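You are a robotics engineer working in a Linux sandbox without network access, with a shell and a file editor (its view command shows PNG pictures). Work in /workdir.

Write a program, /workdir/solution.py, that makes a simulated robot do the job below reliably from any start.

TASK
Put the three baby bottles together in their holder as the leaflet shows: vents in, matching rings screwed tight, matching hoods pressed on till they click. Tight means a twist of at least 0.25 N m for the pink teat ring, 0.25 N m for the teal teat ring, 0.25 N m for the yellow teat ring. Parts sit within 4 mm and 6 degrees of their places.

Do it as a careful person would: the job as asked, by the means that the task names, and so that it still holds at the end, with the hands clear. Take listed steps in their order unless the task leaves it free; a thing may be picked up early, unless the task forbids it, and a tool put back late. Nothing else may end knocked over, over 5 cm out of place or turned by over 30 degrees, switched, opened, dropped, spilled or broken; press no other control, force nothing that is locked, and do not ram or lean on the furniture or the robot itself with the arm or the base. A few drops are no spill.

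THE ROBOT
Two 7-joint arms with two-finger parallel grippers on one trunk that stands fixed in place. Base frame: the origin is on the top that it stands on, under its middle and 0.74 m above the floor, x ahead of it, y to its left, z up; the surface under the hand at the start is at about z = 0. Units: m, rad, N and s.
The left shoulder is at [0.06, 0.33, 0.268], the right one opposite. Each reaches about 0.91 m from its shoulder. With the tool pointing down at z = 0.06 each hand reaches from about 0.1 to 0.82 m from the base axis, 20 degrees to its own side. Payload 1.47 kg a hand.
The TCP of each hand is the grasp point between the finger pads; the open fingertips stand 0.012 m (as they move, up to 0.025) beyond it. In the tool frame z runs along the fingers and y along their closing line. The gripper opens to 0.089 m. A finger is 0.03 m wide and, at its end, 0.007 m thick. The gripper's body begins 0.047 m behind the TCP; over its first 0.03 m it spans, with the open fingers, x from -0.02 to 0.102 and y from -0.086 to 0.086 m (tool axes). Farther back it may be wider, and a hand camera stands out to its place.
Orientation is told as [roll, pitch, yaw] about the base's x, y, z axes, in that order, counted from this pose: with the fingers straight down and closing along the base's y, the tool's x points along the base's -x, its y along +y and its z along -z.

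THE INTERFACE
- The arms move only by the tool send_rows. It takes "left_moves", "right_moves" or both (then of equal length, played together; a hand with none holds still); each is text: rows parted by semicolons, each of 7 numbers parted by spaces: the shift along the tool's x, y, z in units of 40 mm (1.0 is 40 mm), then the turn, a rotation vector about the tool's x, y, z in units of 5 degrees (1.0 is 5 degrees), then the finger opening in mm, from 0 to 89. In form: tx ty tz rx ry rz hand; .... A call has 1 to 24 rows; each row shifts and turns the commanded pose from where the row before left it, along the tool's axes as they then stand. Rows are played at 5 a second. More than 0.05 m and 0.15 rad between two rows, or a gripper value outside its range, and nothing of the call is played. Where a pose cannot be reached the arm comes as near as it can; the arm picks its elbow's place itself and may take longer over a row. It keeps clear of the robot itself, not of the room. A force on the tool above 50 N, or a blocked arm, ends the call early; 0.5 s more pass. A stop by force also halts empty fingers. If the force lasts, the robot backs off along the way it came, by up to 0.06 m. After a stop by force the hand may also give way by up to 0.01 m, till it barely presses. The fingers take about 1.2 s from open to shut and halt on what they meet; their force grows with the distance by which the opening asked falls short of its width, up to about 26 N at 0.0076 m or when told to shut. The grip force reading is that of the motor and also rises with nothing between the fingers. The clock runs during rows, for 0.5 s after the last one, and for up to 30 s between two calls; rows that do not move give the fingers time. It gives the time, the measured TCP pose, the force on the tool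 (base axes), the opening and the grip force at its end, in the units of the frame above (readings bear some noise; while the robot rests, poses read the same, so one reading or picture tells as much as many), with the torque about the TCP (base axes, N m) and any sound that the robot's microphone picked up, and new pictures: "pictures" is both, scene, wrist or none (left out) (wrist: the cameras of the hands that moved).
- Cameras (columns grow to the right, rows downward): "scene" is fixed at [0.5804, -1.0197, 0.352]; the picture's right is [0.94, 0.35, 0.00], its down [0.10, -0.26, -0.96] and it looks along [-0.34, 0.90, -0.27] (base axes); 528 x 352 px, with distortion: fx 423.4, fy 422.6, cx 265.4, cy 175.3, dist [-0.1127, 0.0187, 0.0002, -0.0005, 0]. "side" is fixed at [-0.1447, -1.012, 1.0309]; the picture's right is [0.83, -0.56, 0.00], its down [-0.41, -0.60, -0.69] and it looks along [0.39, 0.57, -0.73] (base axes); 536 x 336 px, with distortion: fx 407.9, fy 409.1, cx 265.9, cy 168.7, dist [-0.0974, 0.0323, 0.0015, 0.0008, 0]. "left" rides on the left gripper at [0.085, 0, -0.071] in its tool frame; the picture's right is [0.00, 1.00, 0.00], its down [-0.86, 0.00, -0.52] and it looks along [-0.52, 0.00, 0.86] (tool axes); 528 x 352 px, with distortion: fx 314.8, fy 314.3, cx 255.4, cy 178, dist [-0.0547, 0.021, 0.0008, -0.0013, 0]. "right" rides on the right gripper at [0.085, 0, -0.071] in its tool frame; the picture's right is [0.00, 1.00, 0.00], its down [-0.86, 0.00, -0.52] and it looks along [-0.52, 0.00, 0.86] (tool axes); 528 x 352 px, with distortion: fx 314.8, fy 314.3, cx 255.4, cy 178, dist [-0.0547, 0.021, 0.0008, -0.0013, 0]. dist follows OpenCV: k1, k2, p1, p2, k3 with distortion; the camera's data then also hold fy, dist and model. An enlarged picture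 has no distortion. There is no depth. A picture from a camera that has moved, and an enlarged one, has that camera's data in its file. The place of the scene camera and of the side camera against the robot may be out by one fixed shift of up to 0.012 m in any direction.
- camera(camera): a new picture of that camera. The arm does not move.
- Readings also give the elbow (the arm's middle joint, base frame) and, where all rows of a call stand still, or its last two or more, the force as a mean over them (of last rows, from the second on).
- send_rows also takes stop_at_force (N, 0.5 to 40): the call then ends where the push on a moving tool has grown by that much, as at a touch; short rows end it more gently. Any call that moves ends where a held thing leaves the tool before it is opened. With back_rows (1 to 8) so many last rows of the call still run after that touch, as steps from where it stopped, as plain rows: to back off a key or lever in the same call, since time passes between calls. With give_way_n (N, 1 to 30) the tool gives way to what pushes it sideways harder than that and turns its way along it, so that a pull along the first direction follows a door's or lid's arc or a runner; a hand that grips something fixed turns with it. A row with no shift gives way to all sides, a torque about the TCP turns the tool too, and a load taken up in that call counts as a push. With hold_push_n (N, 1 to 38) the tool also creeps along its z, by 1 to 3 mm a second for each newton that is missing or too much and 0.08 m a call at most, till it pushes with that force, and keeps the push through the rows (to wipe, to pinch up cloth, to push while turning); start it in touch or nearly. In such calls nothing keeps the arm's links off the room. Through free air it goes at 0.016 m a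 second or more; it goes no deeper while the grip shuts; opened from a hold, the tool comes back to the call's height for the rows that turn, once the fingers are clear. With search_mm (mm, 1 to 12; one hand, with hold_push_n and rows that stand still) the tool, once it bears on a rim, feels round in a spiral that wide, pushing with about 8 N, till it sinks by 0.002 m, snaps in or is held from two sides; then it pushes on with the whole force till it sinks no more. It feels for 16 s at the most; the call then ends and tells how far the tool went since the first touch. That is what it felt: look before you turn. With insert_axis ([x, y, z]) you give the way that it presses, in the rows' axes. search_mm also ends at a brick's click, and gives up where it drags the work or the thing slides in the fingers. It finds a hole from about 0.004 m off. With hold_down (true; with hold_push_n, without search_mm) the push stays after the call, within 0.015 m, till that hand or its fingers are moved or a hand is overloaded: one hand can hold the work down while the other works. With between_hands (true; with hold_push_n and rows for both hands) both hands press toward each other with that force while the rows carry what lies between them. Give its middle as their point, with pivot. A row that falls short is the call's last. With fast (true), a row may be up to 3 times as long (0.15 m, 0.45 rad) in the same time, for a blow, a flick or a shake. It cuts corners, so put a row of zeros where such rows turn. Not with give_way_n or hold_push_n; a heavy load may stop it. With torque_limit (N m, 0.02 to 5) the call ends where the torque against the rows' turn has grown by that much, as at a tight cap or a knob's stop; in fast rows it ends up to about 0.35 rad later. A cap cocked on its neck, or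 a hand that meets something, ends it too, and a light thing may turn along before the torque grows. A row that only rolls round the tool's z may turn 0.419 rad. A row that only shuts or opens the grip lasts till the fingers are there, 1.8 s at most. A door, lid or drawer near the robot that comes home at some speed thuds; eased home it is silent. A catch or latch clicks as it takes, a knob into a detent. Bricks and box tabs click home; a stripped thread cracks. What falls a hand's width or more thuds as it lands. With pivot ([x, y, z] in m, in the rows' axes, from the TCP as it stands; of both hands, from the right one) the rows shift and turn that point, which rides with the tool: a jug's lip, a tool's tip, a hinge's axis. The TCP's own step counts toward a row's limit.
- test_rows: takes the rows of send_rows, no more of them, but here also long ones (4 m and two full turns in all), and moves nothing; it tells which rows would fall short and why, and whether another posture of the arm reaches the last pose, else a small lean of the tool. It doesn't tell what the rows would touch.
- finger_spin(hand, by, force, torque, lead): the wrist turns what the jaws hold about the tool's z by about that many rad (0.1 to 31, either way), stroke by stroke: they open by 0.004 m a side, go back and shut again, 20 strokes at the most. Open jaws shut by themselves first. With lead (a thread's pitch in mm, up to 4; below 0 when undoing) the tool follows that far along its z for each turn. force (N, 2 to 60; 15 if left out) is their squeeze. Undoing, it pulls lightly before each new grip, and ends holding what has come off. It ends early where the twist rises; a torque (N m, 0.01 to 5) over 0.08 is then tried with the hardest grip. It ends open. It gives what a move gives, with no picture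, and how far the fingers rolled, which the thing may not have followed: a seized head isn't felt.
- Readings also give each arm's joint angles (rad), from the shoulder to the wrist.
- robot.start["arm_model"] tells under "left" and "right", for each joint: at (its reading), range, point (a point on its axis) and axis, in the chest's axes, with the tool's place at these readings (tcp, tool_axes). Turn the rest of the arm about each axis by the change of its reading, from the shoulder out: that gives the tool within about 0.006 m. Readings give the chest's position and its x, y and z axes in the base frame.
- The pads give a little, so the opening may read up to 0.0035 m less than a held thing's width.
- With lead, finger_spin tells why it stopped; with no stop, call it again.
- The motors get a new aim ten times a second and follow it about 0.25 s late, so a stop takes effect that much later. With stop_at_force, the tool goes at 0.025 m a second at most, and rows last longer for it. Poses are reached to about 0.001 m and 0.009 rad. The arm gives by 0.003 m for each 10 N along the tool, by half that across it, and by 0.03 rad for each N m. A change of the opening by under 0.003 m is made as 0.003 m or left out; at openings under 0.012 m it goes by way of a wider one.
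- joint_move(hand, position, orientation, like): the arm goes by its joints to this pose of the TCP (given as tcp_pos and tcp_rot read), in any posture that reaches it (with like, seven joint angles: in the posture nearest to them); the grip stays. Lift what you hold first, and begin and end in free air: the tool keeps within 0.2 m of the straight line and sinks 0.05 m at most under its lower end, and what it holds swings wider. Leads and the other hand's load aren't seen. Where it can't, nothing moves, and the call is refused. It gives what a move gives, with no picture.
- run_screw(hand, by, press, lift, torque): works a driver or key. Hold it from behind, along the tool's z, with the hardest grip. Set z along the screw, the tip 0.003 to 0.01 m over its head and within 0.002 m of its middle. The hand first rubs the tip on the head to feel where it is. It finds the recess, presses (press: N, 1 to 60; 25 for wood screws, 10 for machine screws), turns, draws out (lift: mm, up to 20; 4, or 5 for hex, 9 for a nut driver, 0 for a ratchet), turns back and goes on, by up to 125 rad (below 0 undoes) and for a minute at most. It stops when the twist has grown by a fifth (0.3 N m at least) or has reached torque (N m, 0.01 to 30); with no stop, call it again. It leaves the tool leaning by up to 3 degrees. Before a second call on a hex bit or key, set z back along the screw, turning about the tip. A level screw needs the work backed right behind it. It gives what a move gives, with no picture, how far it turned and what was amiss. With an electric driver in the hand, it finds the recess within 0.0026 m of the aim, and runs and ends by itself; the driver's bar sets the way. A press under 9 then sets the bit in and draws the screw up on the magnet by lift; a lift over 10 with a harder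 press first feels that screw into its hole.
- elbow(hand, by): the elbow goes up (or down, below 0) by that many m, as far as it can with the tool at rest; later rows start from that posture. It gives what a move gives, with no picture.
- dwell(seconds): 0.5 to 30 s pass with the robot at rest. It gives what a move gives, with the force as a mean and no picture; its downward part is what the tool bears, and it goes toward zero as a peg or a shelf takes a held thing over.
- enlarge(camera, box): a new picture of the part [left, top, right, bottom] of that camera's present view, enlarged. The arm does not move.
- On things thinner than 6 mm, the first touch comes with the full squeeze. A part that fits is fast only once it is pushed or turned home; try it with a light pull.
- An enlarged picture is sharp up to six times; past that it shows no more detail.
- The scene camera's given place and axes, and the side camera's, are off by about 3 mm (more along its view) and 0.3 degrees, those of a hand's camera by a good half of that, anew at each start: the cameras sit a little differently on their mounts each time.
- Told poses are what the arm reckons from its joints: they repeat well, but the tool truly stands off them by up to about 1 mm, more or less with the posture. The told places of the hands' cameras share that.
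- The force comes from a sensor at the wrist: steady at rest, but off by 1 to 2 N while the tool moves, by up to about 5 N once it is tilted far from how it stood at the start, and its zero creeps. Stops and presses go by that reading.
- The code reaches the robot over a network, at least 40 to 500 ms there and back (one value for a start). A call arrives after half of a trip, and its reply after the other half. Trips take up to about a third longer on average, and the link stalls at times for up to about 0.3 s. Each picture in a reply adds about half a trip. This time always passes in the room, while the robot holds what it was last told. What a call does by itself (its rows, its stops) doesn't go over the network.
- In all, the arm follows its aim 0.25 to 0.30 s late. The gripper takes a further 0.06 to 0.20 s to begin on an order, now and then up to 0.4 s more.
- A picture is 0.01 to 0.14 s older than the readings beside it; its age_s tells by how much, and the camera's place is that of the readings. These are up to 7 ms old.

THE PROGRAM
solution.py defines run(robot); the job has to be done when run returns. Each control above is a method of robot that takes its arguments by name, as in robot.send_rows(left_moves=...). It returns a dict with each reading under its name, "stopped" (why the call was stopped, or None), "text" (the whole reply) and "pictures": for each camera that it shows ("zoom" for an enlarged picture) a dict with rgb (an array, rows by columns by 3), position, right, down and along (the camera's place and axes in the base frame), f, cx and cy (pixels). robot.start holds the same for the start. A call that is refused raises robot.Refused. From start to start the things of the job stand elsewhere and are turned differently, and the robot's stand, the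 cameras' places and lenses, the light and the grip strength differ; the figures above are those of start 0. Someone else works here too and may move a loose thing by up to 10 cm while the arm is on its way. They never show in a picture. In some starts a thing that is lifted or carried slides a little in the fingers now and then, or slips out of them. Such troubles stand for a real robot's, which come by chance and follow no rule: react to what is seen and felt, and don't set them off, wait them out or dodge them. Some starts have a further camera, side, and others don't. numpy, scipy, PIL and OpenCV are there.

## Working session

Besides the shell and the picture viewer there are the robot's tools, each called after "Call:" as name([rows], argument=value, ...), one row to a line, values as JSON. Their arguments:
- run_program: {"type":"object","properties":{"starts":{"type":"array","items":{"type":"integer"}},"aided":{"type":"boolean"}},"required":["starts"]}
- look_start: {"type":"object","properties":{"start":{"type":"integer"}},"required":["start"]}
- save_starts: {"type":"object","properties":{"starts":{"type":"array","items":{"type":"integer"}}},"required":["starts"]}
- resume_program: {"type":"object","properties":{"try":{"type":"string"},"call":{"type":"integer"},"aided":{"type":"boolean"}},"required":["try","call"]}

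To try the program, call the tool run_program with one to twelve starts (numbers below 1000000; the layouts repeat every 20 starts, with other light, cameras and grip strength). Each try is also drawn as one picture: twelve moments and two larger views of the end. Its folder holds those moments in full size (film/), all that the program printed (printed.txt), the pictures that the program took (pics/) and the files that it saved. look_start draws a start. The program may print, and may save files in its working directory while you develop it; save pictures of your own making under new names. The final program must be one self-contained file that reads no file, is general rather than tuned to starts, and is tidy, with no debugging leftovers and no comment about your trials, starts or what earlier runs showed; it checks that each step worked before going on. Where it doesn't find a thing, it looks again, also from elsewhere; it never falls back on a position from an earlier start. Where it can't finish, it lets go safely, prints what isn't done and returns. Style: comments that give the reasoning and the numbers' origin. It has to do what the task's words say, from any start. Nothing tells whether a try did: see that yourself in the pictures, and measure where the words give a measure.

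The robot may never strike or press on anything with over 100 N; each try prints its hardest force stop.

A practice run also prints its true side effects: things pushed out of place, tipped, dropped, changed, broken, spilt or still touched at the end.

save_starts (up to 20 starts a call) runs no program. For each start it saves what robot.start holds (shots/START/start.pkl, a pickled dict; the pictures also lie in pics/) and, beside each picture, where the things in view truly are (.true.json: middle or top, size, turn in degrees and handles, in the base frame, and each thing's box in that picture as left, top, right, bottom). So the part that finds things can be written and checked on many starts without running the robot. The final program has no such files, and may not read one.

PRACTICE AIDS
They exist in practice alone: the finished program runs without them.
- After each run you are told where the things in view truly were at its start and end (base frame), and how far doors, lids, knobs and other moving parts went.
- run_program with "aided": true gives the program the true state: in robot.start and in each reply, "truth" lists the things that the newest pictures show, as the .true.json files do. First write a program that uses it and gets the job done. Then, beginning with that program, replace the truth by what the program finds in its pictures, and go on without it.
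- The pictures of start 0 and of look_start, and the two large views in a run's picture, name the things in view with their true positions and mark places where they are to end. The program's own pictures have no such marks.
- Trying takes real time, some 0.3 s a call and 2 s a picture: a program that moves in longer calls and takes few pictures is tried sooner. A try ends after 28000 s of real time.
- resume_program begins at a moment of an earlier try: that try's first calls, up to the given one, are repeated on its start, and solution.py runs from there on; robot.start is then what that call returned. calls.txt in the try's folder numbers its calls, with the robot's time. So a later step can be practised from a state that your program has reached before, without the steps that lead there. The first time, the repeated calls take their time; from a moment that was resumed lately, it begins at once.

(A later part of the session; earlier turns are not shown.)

Call:
run_program(starts=[144,164,131,133,120,121,122,123,126,127,128,129])

```text
start 144: the program ran to its end; ended at 999 s after 618 calls; force stops 0; side effects: none; picture: runs/050_start144/film.png
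truly, at the start (base frame, m): bottle holder middle [0.241, -0.053, 0.016], turned 166.0 degrees; pink bottle middle [0.128, 0.127, 0.059], turned 69.0 degrees; vent tube middle [0.47, 0.169, 0.015], turned 85.0 degrees; teal bottle middle [0.313, 0.174, 0.059], turned -22.0 degrees; vent tube middle [0.339, 0.357, 0.013], turned 27.0 degrees; yellow bottle middle [0.271, 0.088, 0.059], turned -82.0 degrees; vent tube middle [0.433, -0.084, 0.013], turned 127.0 degrees; pink teat ring middle [0.361, -0.501, 0.031], turned -38.0 degrees; pink bottle hood middle [0.356, -0.378, 0.026], turned 3.0 degrees; teal teat ring middle [0.489, -0.179, 0.031], turned 131.0 degrees; teal bottle hood middle [0.392, -0.268, 0.026], turned 37.0 degrees; yellow teat ring middle [0.189, -0.513, 0.031], turned 14.0 degrees; yellow bottle hood middle [0.27, -0.262, 0.026], turned -44.0 degrees; vent stand middle [0.457, 0.164, 0.052], turned -91.0 degrees; leaflet middle [0.688, -0.113, 0.133], turned -90.0 degrees
truly, at the end (base frame, m): bottle holder middle [0.241, -0.053, 0.016], turned 166.0 degrees; pink bottle middle [0.325, -0.073, 0.067], turned 69.0 degrees; vent tube middle [0.158, -0.034, 0.083], turned -122.0 degrees; teal bottle middle [0.241, -0.054, 0.067], turned -23.0 degrees; vent tube middle [0.242, -0.054, 0.083], turned -45.0 degrees; yellow bottle middle [0.158, -0.034, 0.067], turned -97.0 degrees; vent tube middle [0.325, -0.073, 0.083], turned -86.0 degrees; pink teat ring middle [0.325, -0.073, 0.143], turned -166.0 degrees; pink bottle hood middle [0.325, -0.073, 0.155], turned 47.0 degrees; teal teat ring middle [0.241, -0.054, 0.143], turned -72.0 degrees; teal bottle hood middle [0.241, -0.054, 0.155], turned 52.0 degrees; yellow teat ring middle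 [0.158, -0.034, 0.143], turned -83.0 degrees; yellow bottle hood middle [0.158, -0.034, 0.155], turned -58.0 degrees
The pink teat ring is tight, at 0.42 N m.
The teal teat ring is tight, at 0.41 N m.
The yellow teat ring is tight, at 0.39 N m.
All three bottles are put together.

start 164: the program ran to its end; ended at 1065 s after 620 calls; force stops 0; side effects: none; picture: runs/050_start164/film.png
truly, at the start (base frame, m): bottle holder middle [0.241, -0.053, 0.016], turned 166.0 degrees; pink bottle middle [0.128, 0.127, 0.059], turned 69.0 degrees; vent tube middle [0.47, 0.169, 0.015], turned 85.0 degrees; teal bottle middle [0.313, 0.174, 0.059], turned -22.0 degrees; vent tube middle [0.339, 0.357, 0.013], turned 27.0 degrees; yellow bottle middle [0.271, 0.088, 0.059], turned -82.0 degrees; vent tube middle [0.433, -0.084, 0.013], turned 127.0 degrees; pink teat ring middle [0.361, -0.501, 0.031], turned -38.0 degrees; pink bottle hood middle [0.356, -0.378, 0.026], turned 3.0 degrees; teal teat ring middle [0.489, -0.179, 0.031], turned 131.0 degrees; teal bottle hood middle [0.392, -0.268, 0.026], turned 37.0 degrees; yellow teat ring middle [0.189, -0.513, 0.031], turned 14.0 degrees; yellow bottle hood middle [0.27, -0.262, 0.026], turned -44.0 degrees; vent stand middle [0.457, 0.164, 0.052], turned -91.0 degrees; leaflet middle [0.688, -0.113, 0.133], turned -90.0 degrees
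truly, at the end (base frame, m): bottle holder middle [0.241, -0.053, 0.016], turned 167.0 degrees; pink bottle middle [0.325, -0.072, 0.067], turned 69.0 degrees; vent tube middle [0.158, -0.033, 0.083], turned -123.0 degrees; teal bottle middle [0.241, -0.054, 0.067], turned -22.0 degrees; vent tube middle [0.242, -0.053, 0.083], turned -46.0 degrees; yellow bottle middle [0.158, -0.033, 0.067], turned -98.0 degrees; vent tube middle [0.326, -0.072, 0.083], turned -90.0 degrees; pink teat ring middle [0.325, -0.072, 0.143], turned -165.0 degrees; pink bottle hood middle [0.325, -0.072, 0.155], turned 47.0 degrees; teal teat ring middle [0.241, -0.054, 0.143], turned -71.0 degrees; teal bottle hood middle [0.241, -0.054, 0.155], turned 53.0 degrees; yellow teat ring middle [0.158, -0.033, 0.143], turned -85.0 degrees; yellow bottle hood middle [0.158, -0.033, 0.155], turned -57.0 degrees
The pink teat ring is tight, at 0.36 N m.
The teal teat ring is tight, at 0.41 N m.
The yellow teat ring is tight, at 0.42 N m.
All three bottles are put together.

start 131: the program ran to its end; ended at 1119 s after 666 calls; force stops 0; side effects: none; picture: runs/050_start131/film.png
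truly, at the start (base frame, m): bottle holder middle [0.244, 0.009, 0.016], turned -22.0 degrees; pink bottle middle [0.288, 0.204, 0.059], turned 102.0 degrees; vent tube middle [0.473, 0.395, 0.013], turned -102.0 degrees; teal bottle middle [0.19, 0.385, 0.059], turned -153.0 degrees; vent tube middle [0.452, 0.194, 0.015], turned 112.0 degrees; yellow bottle middle [0.428, -0.014, 0.059], turned -178.0 degrees; vent tube middle [0.205, 0.267, 0.013], turned -29.0 degrees; pink teat ring middle [0.456, -0.452, 0.031], turned 113.0 degrees; pink bottle hood middle [0.392, -0.235, 0.026], turned -83.0 degrees; teal teat ring middle [0.249, -0.216, 0.031], turned -143.0 degrees; teal bottle hood middle [0.264, -0.334, 0.026], turned -142.0 degrees; yellow teat ring middle [0.517, -0.332, 0.031], turned -154.0 degrees; yellow bottle hood middle [0.361, -0.383, 0.026], turned -89.0 degrees; vent stand middle [0.415, 0.25, 0.052], turned -90.0 degrees; leaflet middle [0.659, 0.066, 0.133], turned -94.0 degrees
truly, at the end (base frame, m): bottle holder middle [0.245, 0.01, 0.016], turned -22.0 degrees; pink bottle middle [0.165, 0.041, 0.067], turned 102.0 degrees; vent tube middle [0.325, -0.023, 0.083], turned -94.0 degrees; teal bottle middle [0.245, 0.009, 0.067], turned 138.0 degrees; vent tube middle [0.245, 0.01, 0.083], turned -133.0 degrees; yellow bottle middle [0.325, -0.023, 0.067], turned 168.0 degrees; vent tube middle [0.165, 0.042, 0.083], turned -155.0 degrees; pink teat ring middle [0.165, 0.041, 0.143], turned 47.0 degrees; pink bottle hood middle [0.165, 0.041, 0.155], turned -82.0 degrees; teal teat ring middle [0.245, 0.009, 0.143], turned -16.0 degrees; teal bottle hood middle [0.245, 0.009, 0.155], turned 129.0 degrees; yellow teat ring middle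 [0.325, -0.023, 0.143], turned 34.0 degrees; yellow bottle hood middle [0.325, -0.023, 0.155], turned -73.0 degrees
Trouble: the left arm was stopped: stopped (left hand): the held thing left the tool; the commanded pose is now the measured one.
Trouble: the blue vent has slipped out.
The pink teat ring is tight, at 0.46 N m.
The teal teat ring is tight, at 0.44 N m.
The yellow teat ring is tight, at 0.43 N m.
All three bottles are put together.

start 133: the program ran to its end; ended at 1161 s after 669 calls; force stops 0; side effects: none; picture: runs/050_start133/film.png
truly, at the start (base frame, m): bottle holder middle [0.306, -0.123, 0.016], turned -87.0 degrees; pink bottle middle [0.28, 0.165, 0.059], turned -110.0 degrees; vent tube middle [0.306, 0.086, 0.016], turned 96.0 degrees; teal bottle middle [0.161, 0.25, 0.059], turned -98.0 degrees; vent tube middle [0.497, -0.029, 0.013], turned 15.0 degrees; yellow bottle middle [0.209, 0.065, 0.059], turned 94.0 degrees; vent tube middle [0.413, -0.069, 0.013], turned 139.0 degrees; pink teat ring middle [0.334, -0.477, 0.031], turned -150.0 degrees; pink bottle hood middle [0.444, -0.166, 0.026], turned 162.0 degrees; teal teat ring middle [0.241, -0.514, 0.031], turned -6.0 degrees; teal bottle hood middle [0.501, -0.505, 0.026], turned -60.0 degrees; yellow teat ring middle [0.161, -0.195, 0.031], turned 170.0 degrees; yellow bottle hood middle [0.414, -0.286, 0.026], turned -109.0 degrees; vent stand middle [0.379, 0.149, 0.052], turned -90.0 degrees; leaflet middle [0.662, -0.233, 0.133], turned -88.0 degrees
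truly, at the end (base frame, m): bottle holder middle [0.307, -0.123, 0.016], turned -87.0 degrees; pink bottle middle [0.302, -0.038, 0.067], turned -125.0 degrees; vent tube middle [0.313, -0.208, 0.083], turned -86.0 degrees; teal bottle middle [0.307, -0.123, 0.067], turned -113.0 degrees; vent tube middle [0.307, -0.123, 0.083], turned -58.0 degrees; yellow bottle middle [0.312, -0.208, 0.067], turned 94.0 degrees; vent tube middle [0.302, -0.037, 0.083], turned -146.0 degrees; pink teat ring middle [0.302, -0.038, 0.143], turned 98.0 degrees; pink bottle hood middle [0.302, -0.038, 0.155], turned 161.0 degrees; teal teat ring middle [0.307, -0.123, 0.143], turned -105.0 degrees; teal bottle hood middle [0.307, -0.123, 0.155], turned 14.0 degrees; yellow teat ring middle [0.312, -0.208, 0.143], turned -32.0 degrees; yellow bottle hood middle [0.312, -0.208, 0.155], turned -49.0 degrees
The pink teat ring is tight, at 0.36 N m.
The teal teat ring is tight, at 0.46 N m.
The yellow teat ring is tight, at 0.49 N m.
All three bottles are put together.

start 120: the program ran to its end; ended at 1222 s after 621 calls; force stops 0; side effects: none; picture: runs/050_start120/film.png
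truly, at the start (base frame, m): bottle holder middle [0.313, -0.167, 0.016], turned -88.0 degrees; pink bottle middle [0.358, 0.124, 0.059], turned 72.0 degrees; vent tube middle [0.555, 0.246, 0.013], turned -32.0 degrees; teal bottle middle [0.243, 0.066, 0.059], turned 41.0 degrees; vent tube middle [0.43, -0.093, 0.013], turned 143.0 degrees; yellow bottle middle [0.165, -0.073, 0.059], turned 65.0 degrees; vent tube middle [0.517, -0.163, 0.013], turned -169.0 degrees; pink teat ring middle [0.076, -0.432, 0.031], turned -81.0 degrees; pink bottle hood middle [0.41, -0.531, 0.026], turned 150.0 degrees; teal teat ring middle [0.446, -0.421, 0.031], turned 90.0 degrees; teal bottle hood middle [0.169, -0.407, 0.026], turned -88.0 degrees; yellow teat ring middle [0.133, -0.169, 0.031], turned -109.0 degrees; yellow bottle hood middle [0.249, -0.503, 0.026], turned 56.0 degrees; vent stand middle [0.457, 0.115, 0.052], turned -88.0 degrees; leaflet middle [0.666, -0.167, 0.133], turned -90.0 degrees
truly, at the end (base frame, m): bottle holder middle [0.311, -0.167, 0.016], turned -89.0 degrees; pink bottle middle [0.309, -0.081, 0.067], turned 53.0 degrees; vent tube middle [0.313, -0.253, 0.083], turned -24.0 degrees; teal bottle middle [0.312, -0.167, 0.067], turned 40.0 degrees; vent tube middle [0.309, -0.081, 0.083], turned -83.0 degrees; yellow bottle middle [0.314, -0.253, 0.067], turned 68.0 degrees; vent tube middle [0.311, -0.167, 0.083], turned -73.0 degrees; pink teat ring middle [0.309, -0.081, 0.143], turned -152.0 degrees; pink bottle hood middle [0.309, -0.081, 0.155], turned -135.0 degrees; teal teat ring middle [0.312, -0.167, 0.143], turned -23.0 degrees; teal bottle hood middle [0.312, -0.167, 0.155], turned -136.0 degrees; yellow teat ring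 middle [0.314, -0.253, 0.143], turned 77.0 degrees; yellow bottle hood middle [0.314, -0.253, 0.155], turned 146.0 degrees
The pink teat ring is tight, at 0.42 N m.
The teal teat ring is tight, at 0.36 N m.
The yellow teat ring is tight, at 0.51 N m.
All three bottles are put together.

start 121: the program ran to its end; ended at 1115 s after 701 calls; force stops 0; side effects: none; picture: runs/050_start121/film.png
truly, at the start (base frame, m): bottle holder middle [0.306, -0.09, 0.016], turned -97.0 degrees; pink bottle middle [0.167, 0.142, 0.059], turned -110.0 degrees; vent tube middle [0.175, 0.468, 0.013], turned 41.0 degrees; teal bottle middle [0.285, 0.113, 0.059], turned -139.0 degrees; vent tube middle [0.33, 0.562, 0.013], turned -1.0 degrees; yellow bottle middle [0.476, 0.141, 0.059], turned 176.0 degrees; vent tube middle [0.482, 0.442, 0.013], turned 47.0 degrees; pink teat ring middle [0.354, -0.439, 0.031], turned -109.0 degrees; pink bottle hood middle [0.137, -0.221, 0.026], turned -135.0 degrees; teal teat ring middle [0.174, -0.036, 0.031], turned -93.0 degrees; teal bottle hood middle [0.452, -0.341, 0.026], turned -85.0 degrees; yellow teat ring middle [0.501, -0.01, 0.031], turned 145.0 degrees; yellow bottle hood middle [0.433, -0.227, 0.026], turned 15.0 degrees; leaflet middle [0.675, -0.039, 0.133], turned -86.0 degrees; vent stand middle [0.405, 0.396, 0.052], turned -85.0 degrees
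truly, at the end (base frame, m): bottle holder middle [0.307, -0.09, 0.016], turned -97.0 degrees; pink bottle middle [0.319, -0.004, 0.067], turned -111.0 degrees; vent tube middle [0.319, -0.005, 0.083], turned -155.0 degrees; teal bottle middle [0.308, -0.09, 0.067], turned -155.0 degrees; vent tube middle [0.296, -0.176, 0.083], turned -70.0 degrees; yellow bottle middle [0.296, -0.176, 0.067], turned 132.0 degrees; vent tube middle [0.308, -0.089, 0.083], turned -111.0 degrees; pink teat ring middle [0.319, -0.004, 0.143], turned 139.0 degrees; pink bottle hood middle [0.319, -0.004, 0.155], turned -137.0 degrees; teal teat ring middle [0.308, -0.09, 0.143], turned 92.0 degrees; teal bottle hood middle [0.308, -0.09, 0.155], turned -41.0 degrees; yellow teat ring middle [0.296, -0.176, 0.143], turned -73.0 degrees; yellow bottle hood middle [0.296, -0.176, 0.155], turned 0.0 degrees
Trouble: the pink bottle is a little off.
Trouble: the pink teat ring is not where it was.
The pink teat ring is tight, at 0.50 N m.
The teal teat ring is tight, at 0.53 N m.
The yellow teat ring is tight, at 0.48 N m.
All three bottles are put together.

start 122: the program ran to its end; ended at 1121 s after 656 calls; force stops 0; side effects: none; picture: runs/050_start122/film.png
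truly, at the start (base frame, m): bottle holder middle [0.381, -0.191, 0.016], turned -22.0 degrees; pink bottle middle [0.437, -0.048, 0.059], turned -129.0 degrees; vent tube middle [0.44, 0.273, 0.013], turned -81.0 degrees; teal bottle middle [0.397, 0.378, 0.059], turned -96.0 degrees; vent tube middle [0.205, 0.236, 0.013], turned -105.0 degrees; yellow bottle middle [0.296, -0.003, 0.059], turned -80.0 degrees; vent tube middle [0.288, 0.156, 0.013], turned 116.0 degrees; pink teat ring middle [0.221, -0.501, 0.031], turned 19.0 degrees; pink bottle hood middle [0.108, -0.535, 0.026], turned -137.0 degrees; teal teat ring middle [0.272, -0.392, 0.031], turned 72.0 degrees; teal bottle hood middle [0.469, -0.467, 0.026], turned 38.0 degrees; yellow teat ring middle [0.377, -0.436, 0.031], turned -12.0 degrees; yellow bottle hood middle [0.071, -0.224, 0.026], turned -90.0 degrees; vent stand middle [0.464, 0.138, 0.052], turned -101.0 degrees; leaflet middle [0.67, -0.127, 0.133], turned -91.0 degrees
truly, at the end (base frame, m): bottle holder middle [0.381, -0.19, 0.016], turned -22.0 degrees; pink bottle middle [0.302, -0.159, 0.067], turned -145.0 degrees; vent tube middle [0.463, -0.222, 0.083], turned -22.0 degrees; teal bottle middle [0.382, -0.19, 0.067], turned -157.0 degrees; vent tube middle [0.302, -0.158, 0.083], turned -29.0 degrees; yellow bottle middle [0.462, -0.222, 0.067], turned -125.0 degrees; vent tube middle [0.383, -0.19, 0.083], turned -44.0 degrees; pink teat ring middle [0.302, -0.159, 0.143], turned -78.0 degrees; pink bottle hood middle [0.302, -0.159, 0.155], turned -42.0 degrees; teal teat ring middle [0.382, -0.19, 0.143], turned -102.0 degrees; teal bottle hood middle [0.382, -0.19, 0.155], turned 68.0 degrees; yellow teat ring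 middle [0.462, -0.222, 0.143], turned -169.0 degrees; yellow bottle hood middle [0.462, -0.222, 0.155], turned -164.0 degrees
The pink teat ring is tight, at 0.43 N m.
The teal teat ring is tight, at 0.42 N m.
The yellow teat ring is tight, at 0.50 N m.
Trouble: the pink hood is not where it was.
All three bottles are put together.

start 123: the program ran to its end; ended at 1333 s after 657 calls; force stops 0; side effects: none; picture: runs/050_start123/film.png
truly, at the start (base frame, m): bottle holder middle [0.315, -0.122, 0.016], turned 91.0 degrees; pink bottle middle [0.456, -0.107, 0.059], turned -134.0 degrees; vent tube middle [0.436, -0.002, 0.013], turned -106.0 degrees; teal bottle middle [0.363, 0.359, 0.059], turned 26.0 degrees; vent tube middle [0.29, 0.228, 0.013], turned -146.0 degrees; yellow bottle middle [0.203, -0.047, 0.059], turned 41.0 degrees; vent tube middle [0.254, 0.156, 0.013], turned 89.0 degrees; pink teat ring middle [0.15, -0.156, 0.031], turned 58.0 degrees; pink bottle hood middle [0.449, -0.252, 0.026], turned 90.0 degrees; teal teat ring middle [0.358, -0.361, 0.031], turned -109.0 degrees; teal bottle hood middle [0.498, -0.36, 0.026], turned 177.0 degrees; yellow teat ring middle [0.195, -0.314, 0.031], turned -13.0 degrees; yellow bottle hood middle [0.129, -0.523, 0.026], turned -97.0 degrees; vent stand middle [0.415, 0.15, 0.052], turned -90.0 degrees; leaflet middle [0.68, -0.159, 0.133], turned -92.0 degrees
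truly, at the end (base frame, m): bottle holder middle [0.315, -0.122, 0.016], turned 91.0 degrees; pink bottle middle [0.317, -0.208, 0.067], turned -150.0 degrees; vent tube middle [0.316, -0.036, 0.083], turned 77.0 degrees; teal bottle middle [0.316, -0.122, 0.067], turned -34.0 degrees; vent tube middle [0.316, -0.122, 0.083], turned -77.0 degrees; yellow bottle middle [0.315, -0.036, 0.067], turned 53.0 degrees; vent tube middle [0.317, -0.208, 0.083], turned -71.0 degrees; pink teat ring middle [0.317, -0.208, 0.143], turned -145.0 degrees; pink bottle hood middle [0.317, -0.208, 0.155], turned 121.0 degrees; teal teat ring middle [0.316, -0.122, 0.143], turned 109.0 degrees; teal bottle hood middle [0.316, -0.122, 0.155], turned -131.0 degrees; yellow teat ring middle [0.315, -0.036, 0.143], turned -157.0 degrees; yellow bottle hood middle [0.315, -0.036, 0.155], turned 23.0 degrees
The pink teat ring is tight, at 0.53 N m.
The teal teat ring is tight, at 0.39 N m.
The yellow teat ring is tight, at 0.38 N m.
All three bottles are put together.

start 126: the program ran to its end; ended at 1106 s after 655 calls; force stops 0; side effects: none; picture: runs/050_start126/film.png
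truly, at the start (base frame, m): bottle holder middle [0.326, -0.152, 0.016], turned -95.0 degrees; pink bottle middle [0.159, 0.178, 0.059], turned -33.0 degrees; vent tube middle [0.49, 0.257, 0.013], turned 112.0 degrees; teal bottle middle [0.338, 0.306, 0.059], turned 22.0 degrees; vent tube middle [0.184, 0.011, 0.013], turned 44.0 degrees; yellow bottle middle [0.456, -0.123, 0.059], turned -6.0 degrees; vent tube middle [0.23, -0.089, 0.013], turned -39.0 degrees; pink teat ring middle [0.344, -0.438, 0.031], turned -117.0 degrees; pink bottle hood middle [0.471, -0.252, 0.026], turned -6.0 degrees; teal teat ring middle [0.195, -0.395, 0.031], turned 138.0 degrees; teal bottle hood middle [0.509, -0.441, 0.026], turned 52.0 degrees; yellow teat ring middle [0.097, -0.504, 0.031], turned -137.0 degrees; yellow bottle hood middle [0.381, -0.576, 0.026], turned -1.0 degrees; leaflet middle [0.664, -0.032, 0.133], turned -88.0 degrees; vent stand middle [0.444, 0.115, 0.052], turned -107.0 degrees
truly, at the end (base frame, m): bottle holder middle [0.327, -0.152, 0.016], turned -95.0 degrees; pink bottle middle [0.335, -0.066, 0.067], turned -33.0 degrees; vent tube middle [0.32, -0.238, 0.083], turned -56.0 degrees; teal bottle middle [0.327, -0.152, 0.067], turned -39.0 degrees; vent tube middle [0.327, -0.152, 0.083], turned -67.0 degrees; yellow bottle middle [0.32, -0.238, 0.067], turned -22.0 degrees; vent tube middle [0.334, -0.065, 0.083], turned 102.0 degrees; pink teat ring middle [0.335, -0.066, 0.143], turned 115.0 degrees; pink bottle hood middle [0.335, -0.066, 0.155], turned 25.0 degrees; teal teat ring middle [0.327, -0.152, 0.143], turned 9.0 degrees; teal bottle hood middle [0.327, -0.152, 0.155], turned 113.0 degrees; yellow teat ring middle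 [0.32, -0.238, 0.143], turned 155.0 degrees; yellow bottle hood middle [0.32, -0.238, 0.155], turned 89.0 degrees
The pink teat ring is tight, at 0.38 N m.
The teal teat ring is tight, at 0.42 N m.
The yellow teat ring is tight, at 0.43 N m.
All three bottles are put together.

start 127: the program ran to its end; ended at 1035 s after 612 calls; force stops 0; side effects: none; picture: runs/050_start127/film.png
truly, at the start (base frame, m): bottle holder middle [0.289, 0.147, 0.016], turned -174.0 degrees; pink bottle middle [0.263, 0.307, 0.059], turned 74.0 degrees; vent tube middle [0.493, 0.376, 0.013], turned 158.0 degrees; teal bottle middle [0.162, 0.455, 0.059], turned 74.0 degrees; vent tube middle [0.271, 0.563, 0.013], turned -7.0 degrees; yellow bottle middle [0.374, 0.544, 0.059], turned 88.0 degrees; vent tube middle [0.333, -0.064, 0.013], turned -145.0 degrees; pink teat ring middle [0.419, -0.137, 0.031], turned -174.0 degrees; pink bottle hood middle [0.464, 0.005, 0.026], turned -92.0 degrees; teal teat ring middle [0.101, -0.123, 0.031], turned -138.0 degrees; teal bottle hood middle [0.334, -0.362, 0.026], turned 31.0 degrees; yellow teat ring middle [0.165, 0.004, 0.031], turned -58.0 degrees; yellow bottle hood middle [0.163, -0.25, 0.026], turned 71.0 degrees; vent stand middle [0.415, 0.35, 0.052], turned -90.0 degrees; leaflet middle [0.662, 0.017, 0.133], turned -84.0 degrees
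truly, at the end (base frame, m): bottle holder middle [0.289, 0.147, 0.016], turned -174.0 degrees; pink bottle middle [0.375, 0.155, 0.067], turned 58.0 degrees; vent tube middle [0.204, 0.139, 0.083], turned -144.0 degrees; teal bottle middle [0.289, 0.148, 0.067], turned -2.0 degrees; vent tube middle [0.289, 0.147, 0.083], turned -101.0 degrees; yellow bottle middle [0.203, 0.14, 0.067], turned 14.0 degrees; vent tube middle [0.375, 0.155, 0.083], turned -114.0 degrees; pink teat ring middle [0.375, 0.155, 0.143], turned 28.0 degrees; pink bottle hood middle [0.375, 0.155, 0.155], turned -79.0 degrees; teal teat ring middle [0.289, 0.148, 0.143], turned 109.0 degrees; teal bottle hood middle [0.289, 0.148, 0.155], turned 90.0 degrees; yellow teat ring middle [0.203, 0.14, 0.143], turned 131.0 degrees; yellow bottle hood middle [0.203, 0.14, 0.155], turned -125.0 degrees
The pink teat ring is tight, at 0.45 N m.
The teal teat ring is tight, at 0.41 N m.
The yellow teat ring is tight, at 0.35 N m.
All three bottles are put together.

start 128: the program ran to its end; ended at 1074 s after 613 calls; force stops 0; side effects: none; picture: runs/050_start128/film.png
truly, at the start (base frame, m): bottle holder middle [0.311, -0.128, 0.016], turned -90.0 degrees; pink bottle middle [0.268, 0.09, 0.059], turned 7.0 degrees; vent tube middle [0.209, 0.189, 0.013], turned 83.0 degrees; teal bottle middle [0.359, 0.334, 0.059], turned -134.0 degrees; vent tube middle [0.195, 0.076, 0.013], turned -93.0 degrees; yellow bottle middle [0.189, -0.069, 0.059], turned -140.0 degrees; vent tube middle [0.403, -0.051, 0.013], turned 42.0 degrees; pink teat ring middle [0.317, -0.535, 0.031], turned -4.0 degrees; pink bottle hood middle [0.397, -0.367, 0.026], turned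 -76.0 degrees; teal teat ring middle [0.163, -0.521, 0.031], turned 31.0 degrees; teal bottle hood middle [0.542, -0.409, 0.026], turned -122.0 degrees; yellow teat ring middle [0.286, -0.317, 0.031], turned 6.0 degrees; yellow bottle hood middle [0.164, -0.223, 0.026], turned 10.0 degrees; leaflet middle [0.634, -0.051, 0.133], turned -95.0 degrees; vent stand middle [0.415, 0.15, 0.052], turned -90.0 degrees
truly, at the end (base frame, m): bottle holder middle [0.312, -0.128, 0.016], turned -90.0 degrees; pink bottle middle [0.312, -0.041, 0.067], turned -9.0 degrees; vent tube middle [0.312, -0.041, 0.083], turned -4.0 degrees; teal bottle middle [0.312, -0.127, 0.067], turned 167.0 degrees; vent tube middle [0.313, -0.213, 0.083], turned -52.0 degrees; yellow bottle middle [0.313, -0.214, 0.067], turned -125.0 degrees; vent tube middle [0.312, -0.127, 0.083], turned -56.0 degrees; pink teat ring middle [0.312, -0.041, 0.143], turned -101.0 degrees; pink bottle hood middle [0.312, -0.041, 0.155], turned -31.0 degrees; teal teat ring middle [0.312, -0.127, 0.143], turned -50.0 degrees; teal bottle hood middle [0.312, -0.127, 0.155], turned -47.0 degrees; yellow teat ring middle [0.313, -0.214, 0.143], turned 176.0 degrees; yellow bottle hood middle [0.313, -0.214, 0.155], turned 10.0 degrees
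The pink teat ring is tight, at 0.40 N m.
The teal teat ring is tight, at 0.36 N m.
The yellow teat ring is tight, at 0.56 N m.
All three bottles are put together.

start 129: the program ran to its end; ended at 1056 s after 663 calls; force stops 0; side effects: none; picture: runs/050_start129/film.png
truly, at the start (base frame, m): bottle holder middle [0.333, -0.123, 0.016], turned -86.0 degrees; pink bottle middle [0.301, 0.117, 0.059], turned 90.0 degrees; vent tube middle [0.37, 0.318, 0.013], turned -114.0 degrees; teal bottle middle [0.178, 0.277, 0.059], turned -131.0 degrees; vent tube middle [0.199, -0.066, 0.013], turned 49.0 degrees; yellow bottle middle [0.23, 0.03, 0.059], turned -165.0 degrees; vent tube middle [0.398, 0.237, 0.015], turned 93.0 degrees; pink teat ring middle [0.168, -0.412, 0.031], turned 92.0 degrees; pink bottle hood middle [0.195, -0.514, 0.026], turned 102.0 degrees; teal teat ring middle [0.219, -0.264, 0.031], turned 9.0 degrees; teal bottle hood middle [0.401, -0.485, 0.026], turned 118.0 degrees; yellow teat ring middle [0.429, -0.381, 0.031], turned -29.0 degrees; yellow bottle hood middle [0.451, -0.089, 0.026], turned 171.0 degrees; leaflet middle [0.692, -0.137, 0.133], turned -89.0 degrees; vent stand middle [0.437, 0.146, 0.052], turned -87.0 degrees
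truly, at the end (base frame, m): bottle holder middle [0.334, -0.123, 0.016], turned -86.0 degrees; pink bottle middle [0.329, -0.037, 0.067], turned 74.0 degrees; vent tube middle [0.329, -0.038, 0.083], turned -84.0 degrees; teal bottle middle [0.334, -0.123, 0.067], turned -161.0 degrees; vent tube middle [0.34, -0.21, 0.083], turned -70.0 degrees; yellow bottle middle [0.34, -0.21, 0.067], turned -159.0 degrees; vent tube middle [0.334, -0.123, 0.083], turned 132.0 degrees; pink teat ring middle [0.329, -0.037, 0.143], turned -15.0 degrees; pink bottle hood middle [0.329, -0.037, 0.155], turned -153.0 degrees; teal teat ring middle [0.334, -0.123, 0.143], turned -119.0 degrees; teal bottle hood middle [0.334, -0.123, 0.155], turned -174.0 degrees; yellow teat ring middle [0.34, -0.21, 0.143], turned -156.0 degrees; yellow bottle hood middle [0.34, -0.21, 0.155], turned 158.0 degrees
The pink teat ring is tight, at 0.40 N m.
The teal teat ring is tight, at 0.55 N m.
The yellow teat ring is tight, at 0.37 N m.
Trouble: the teal hood is not where it was.
Trouble: the yellow hood is a little off.
All three bottles are put together.
```

View /workdir/runs/050_start144/film.png

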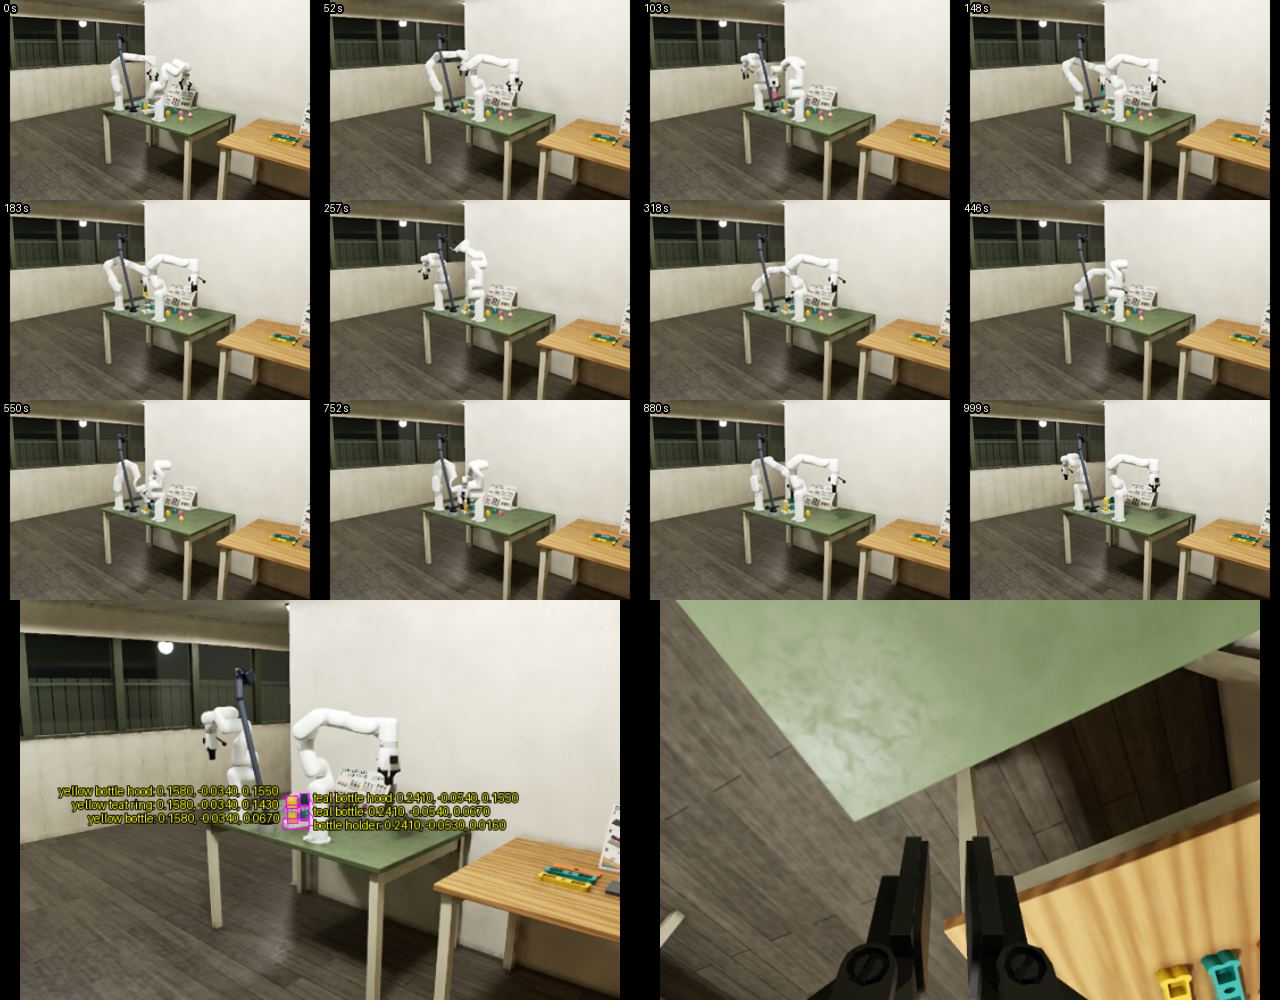

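```bash
cd /workdir; cmp solution.py /tmp/sol_050.py && echo same; rm -rf /tmp/src_050; cp -r src /tmp/src_050
```

```text
same
```

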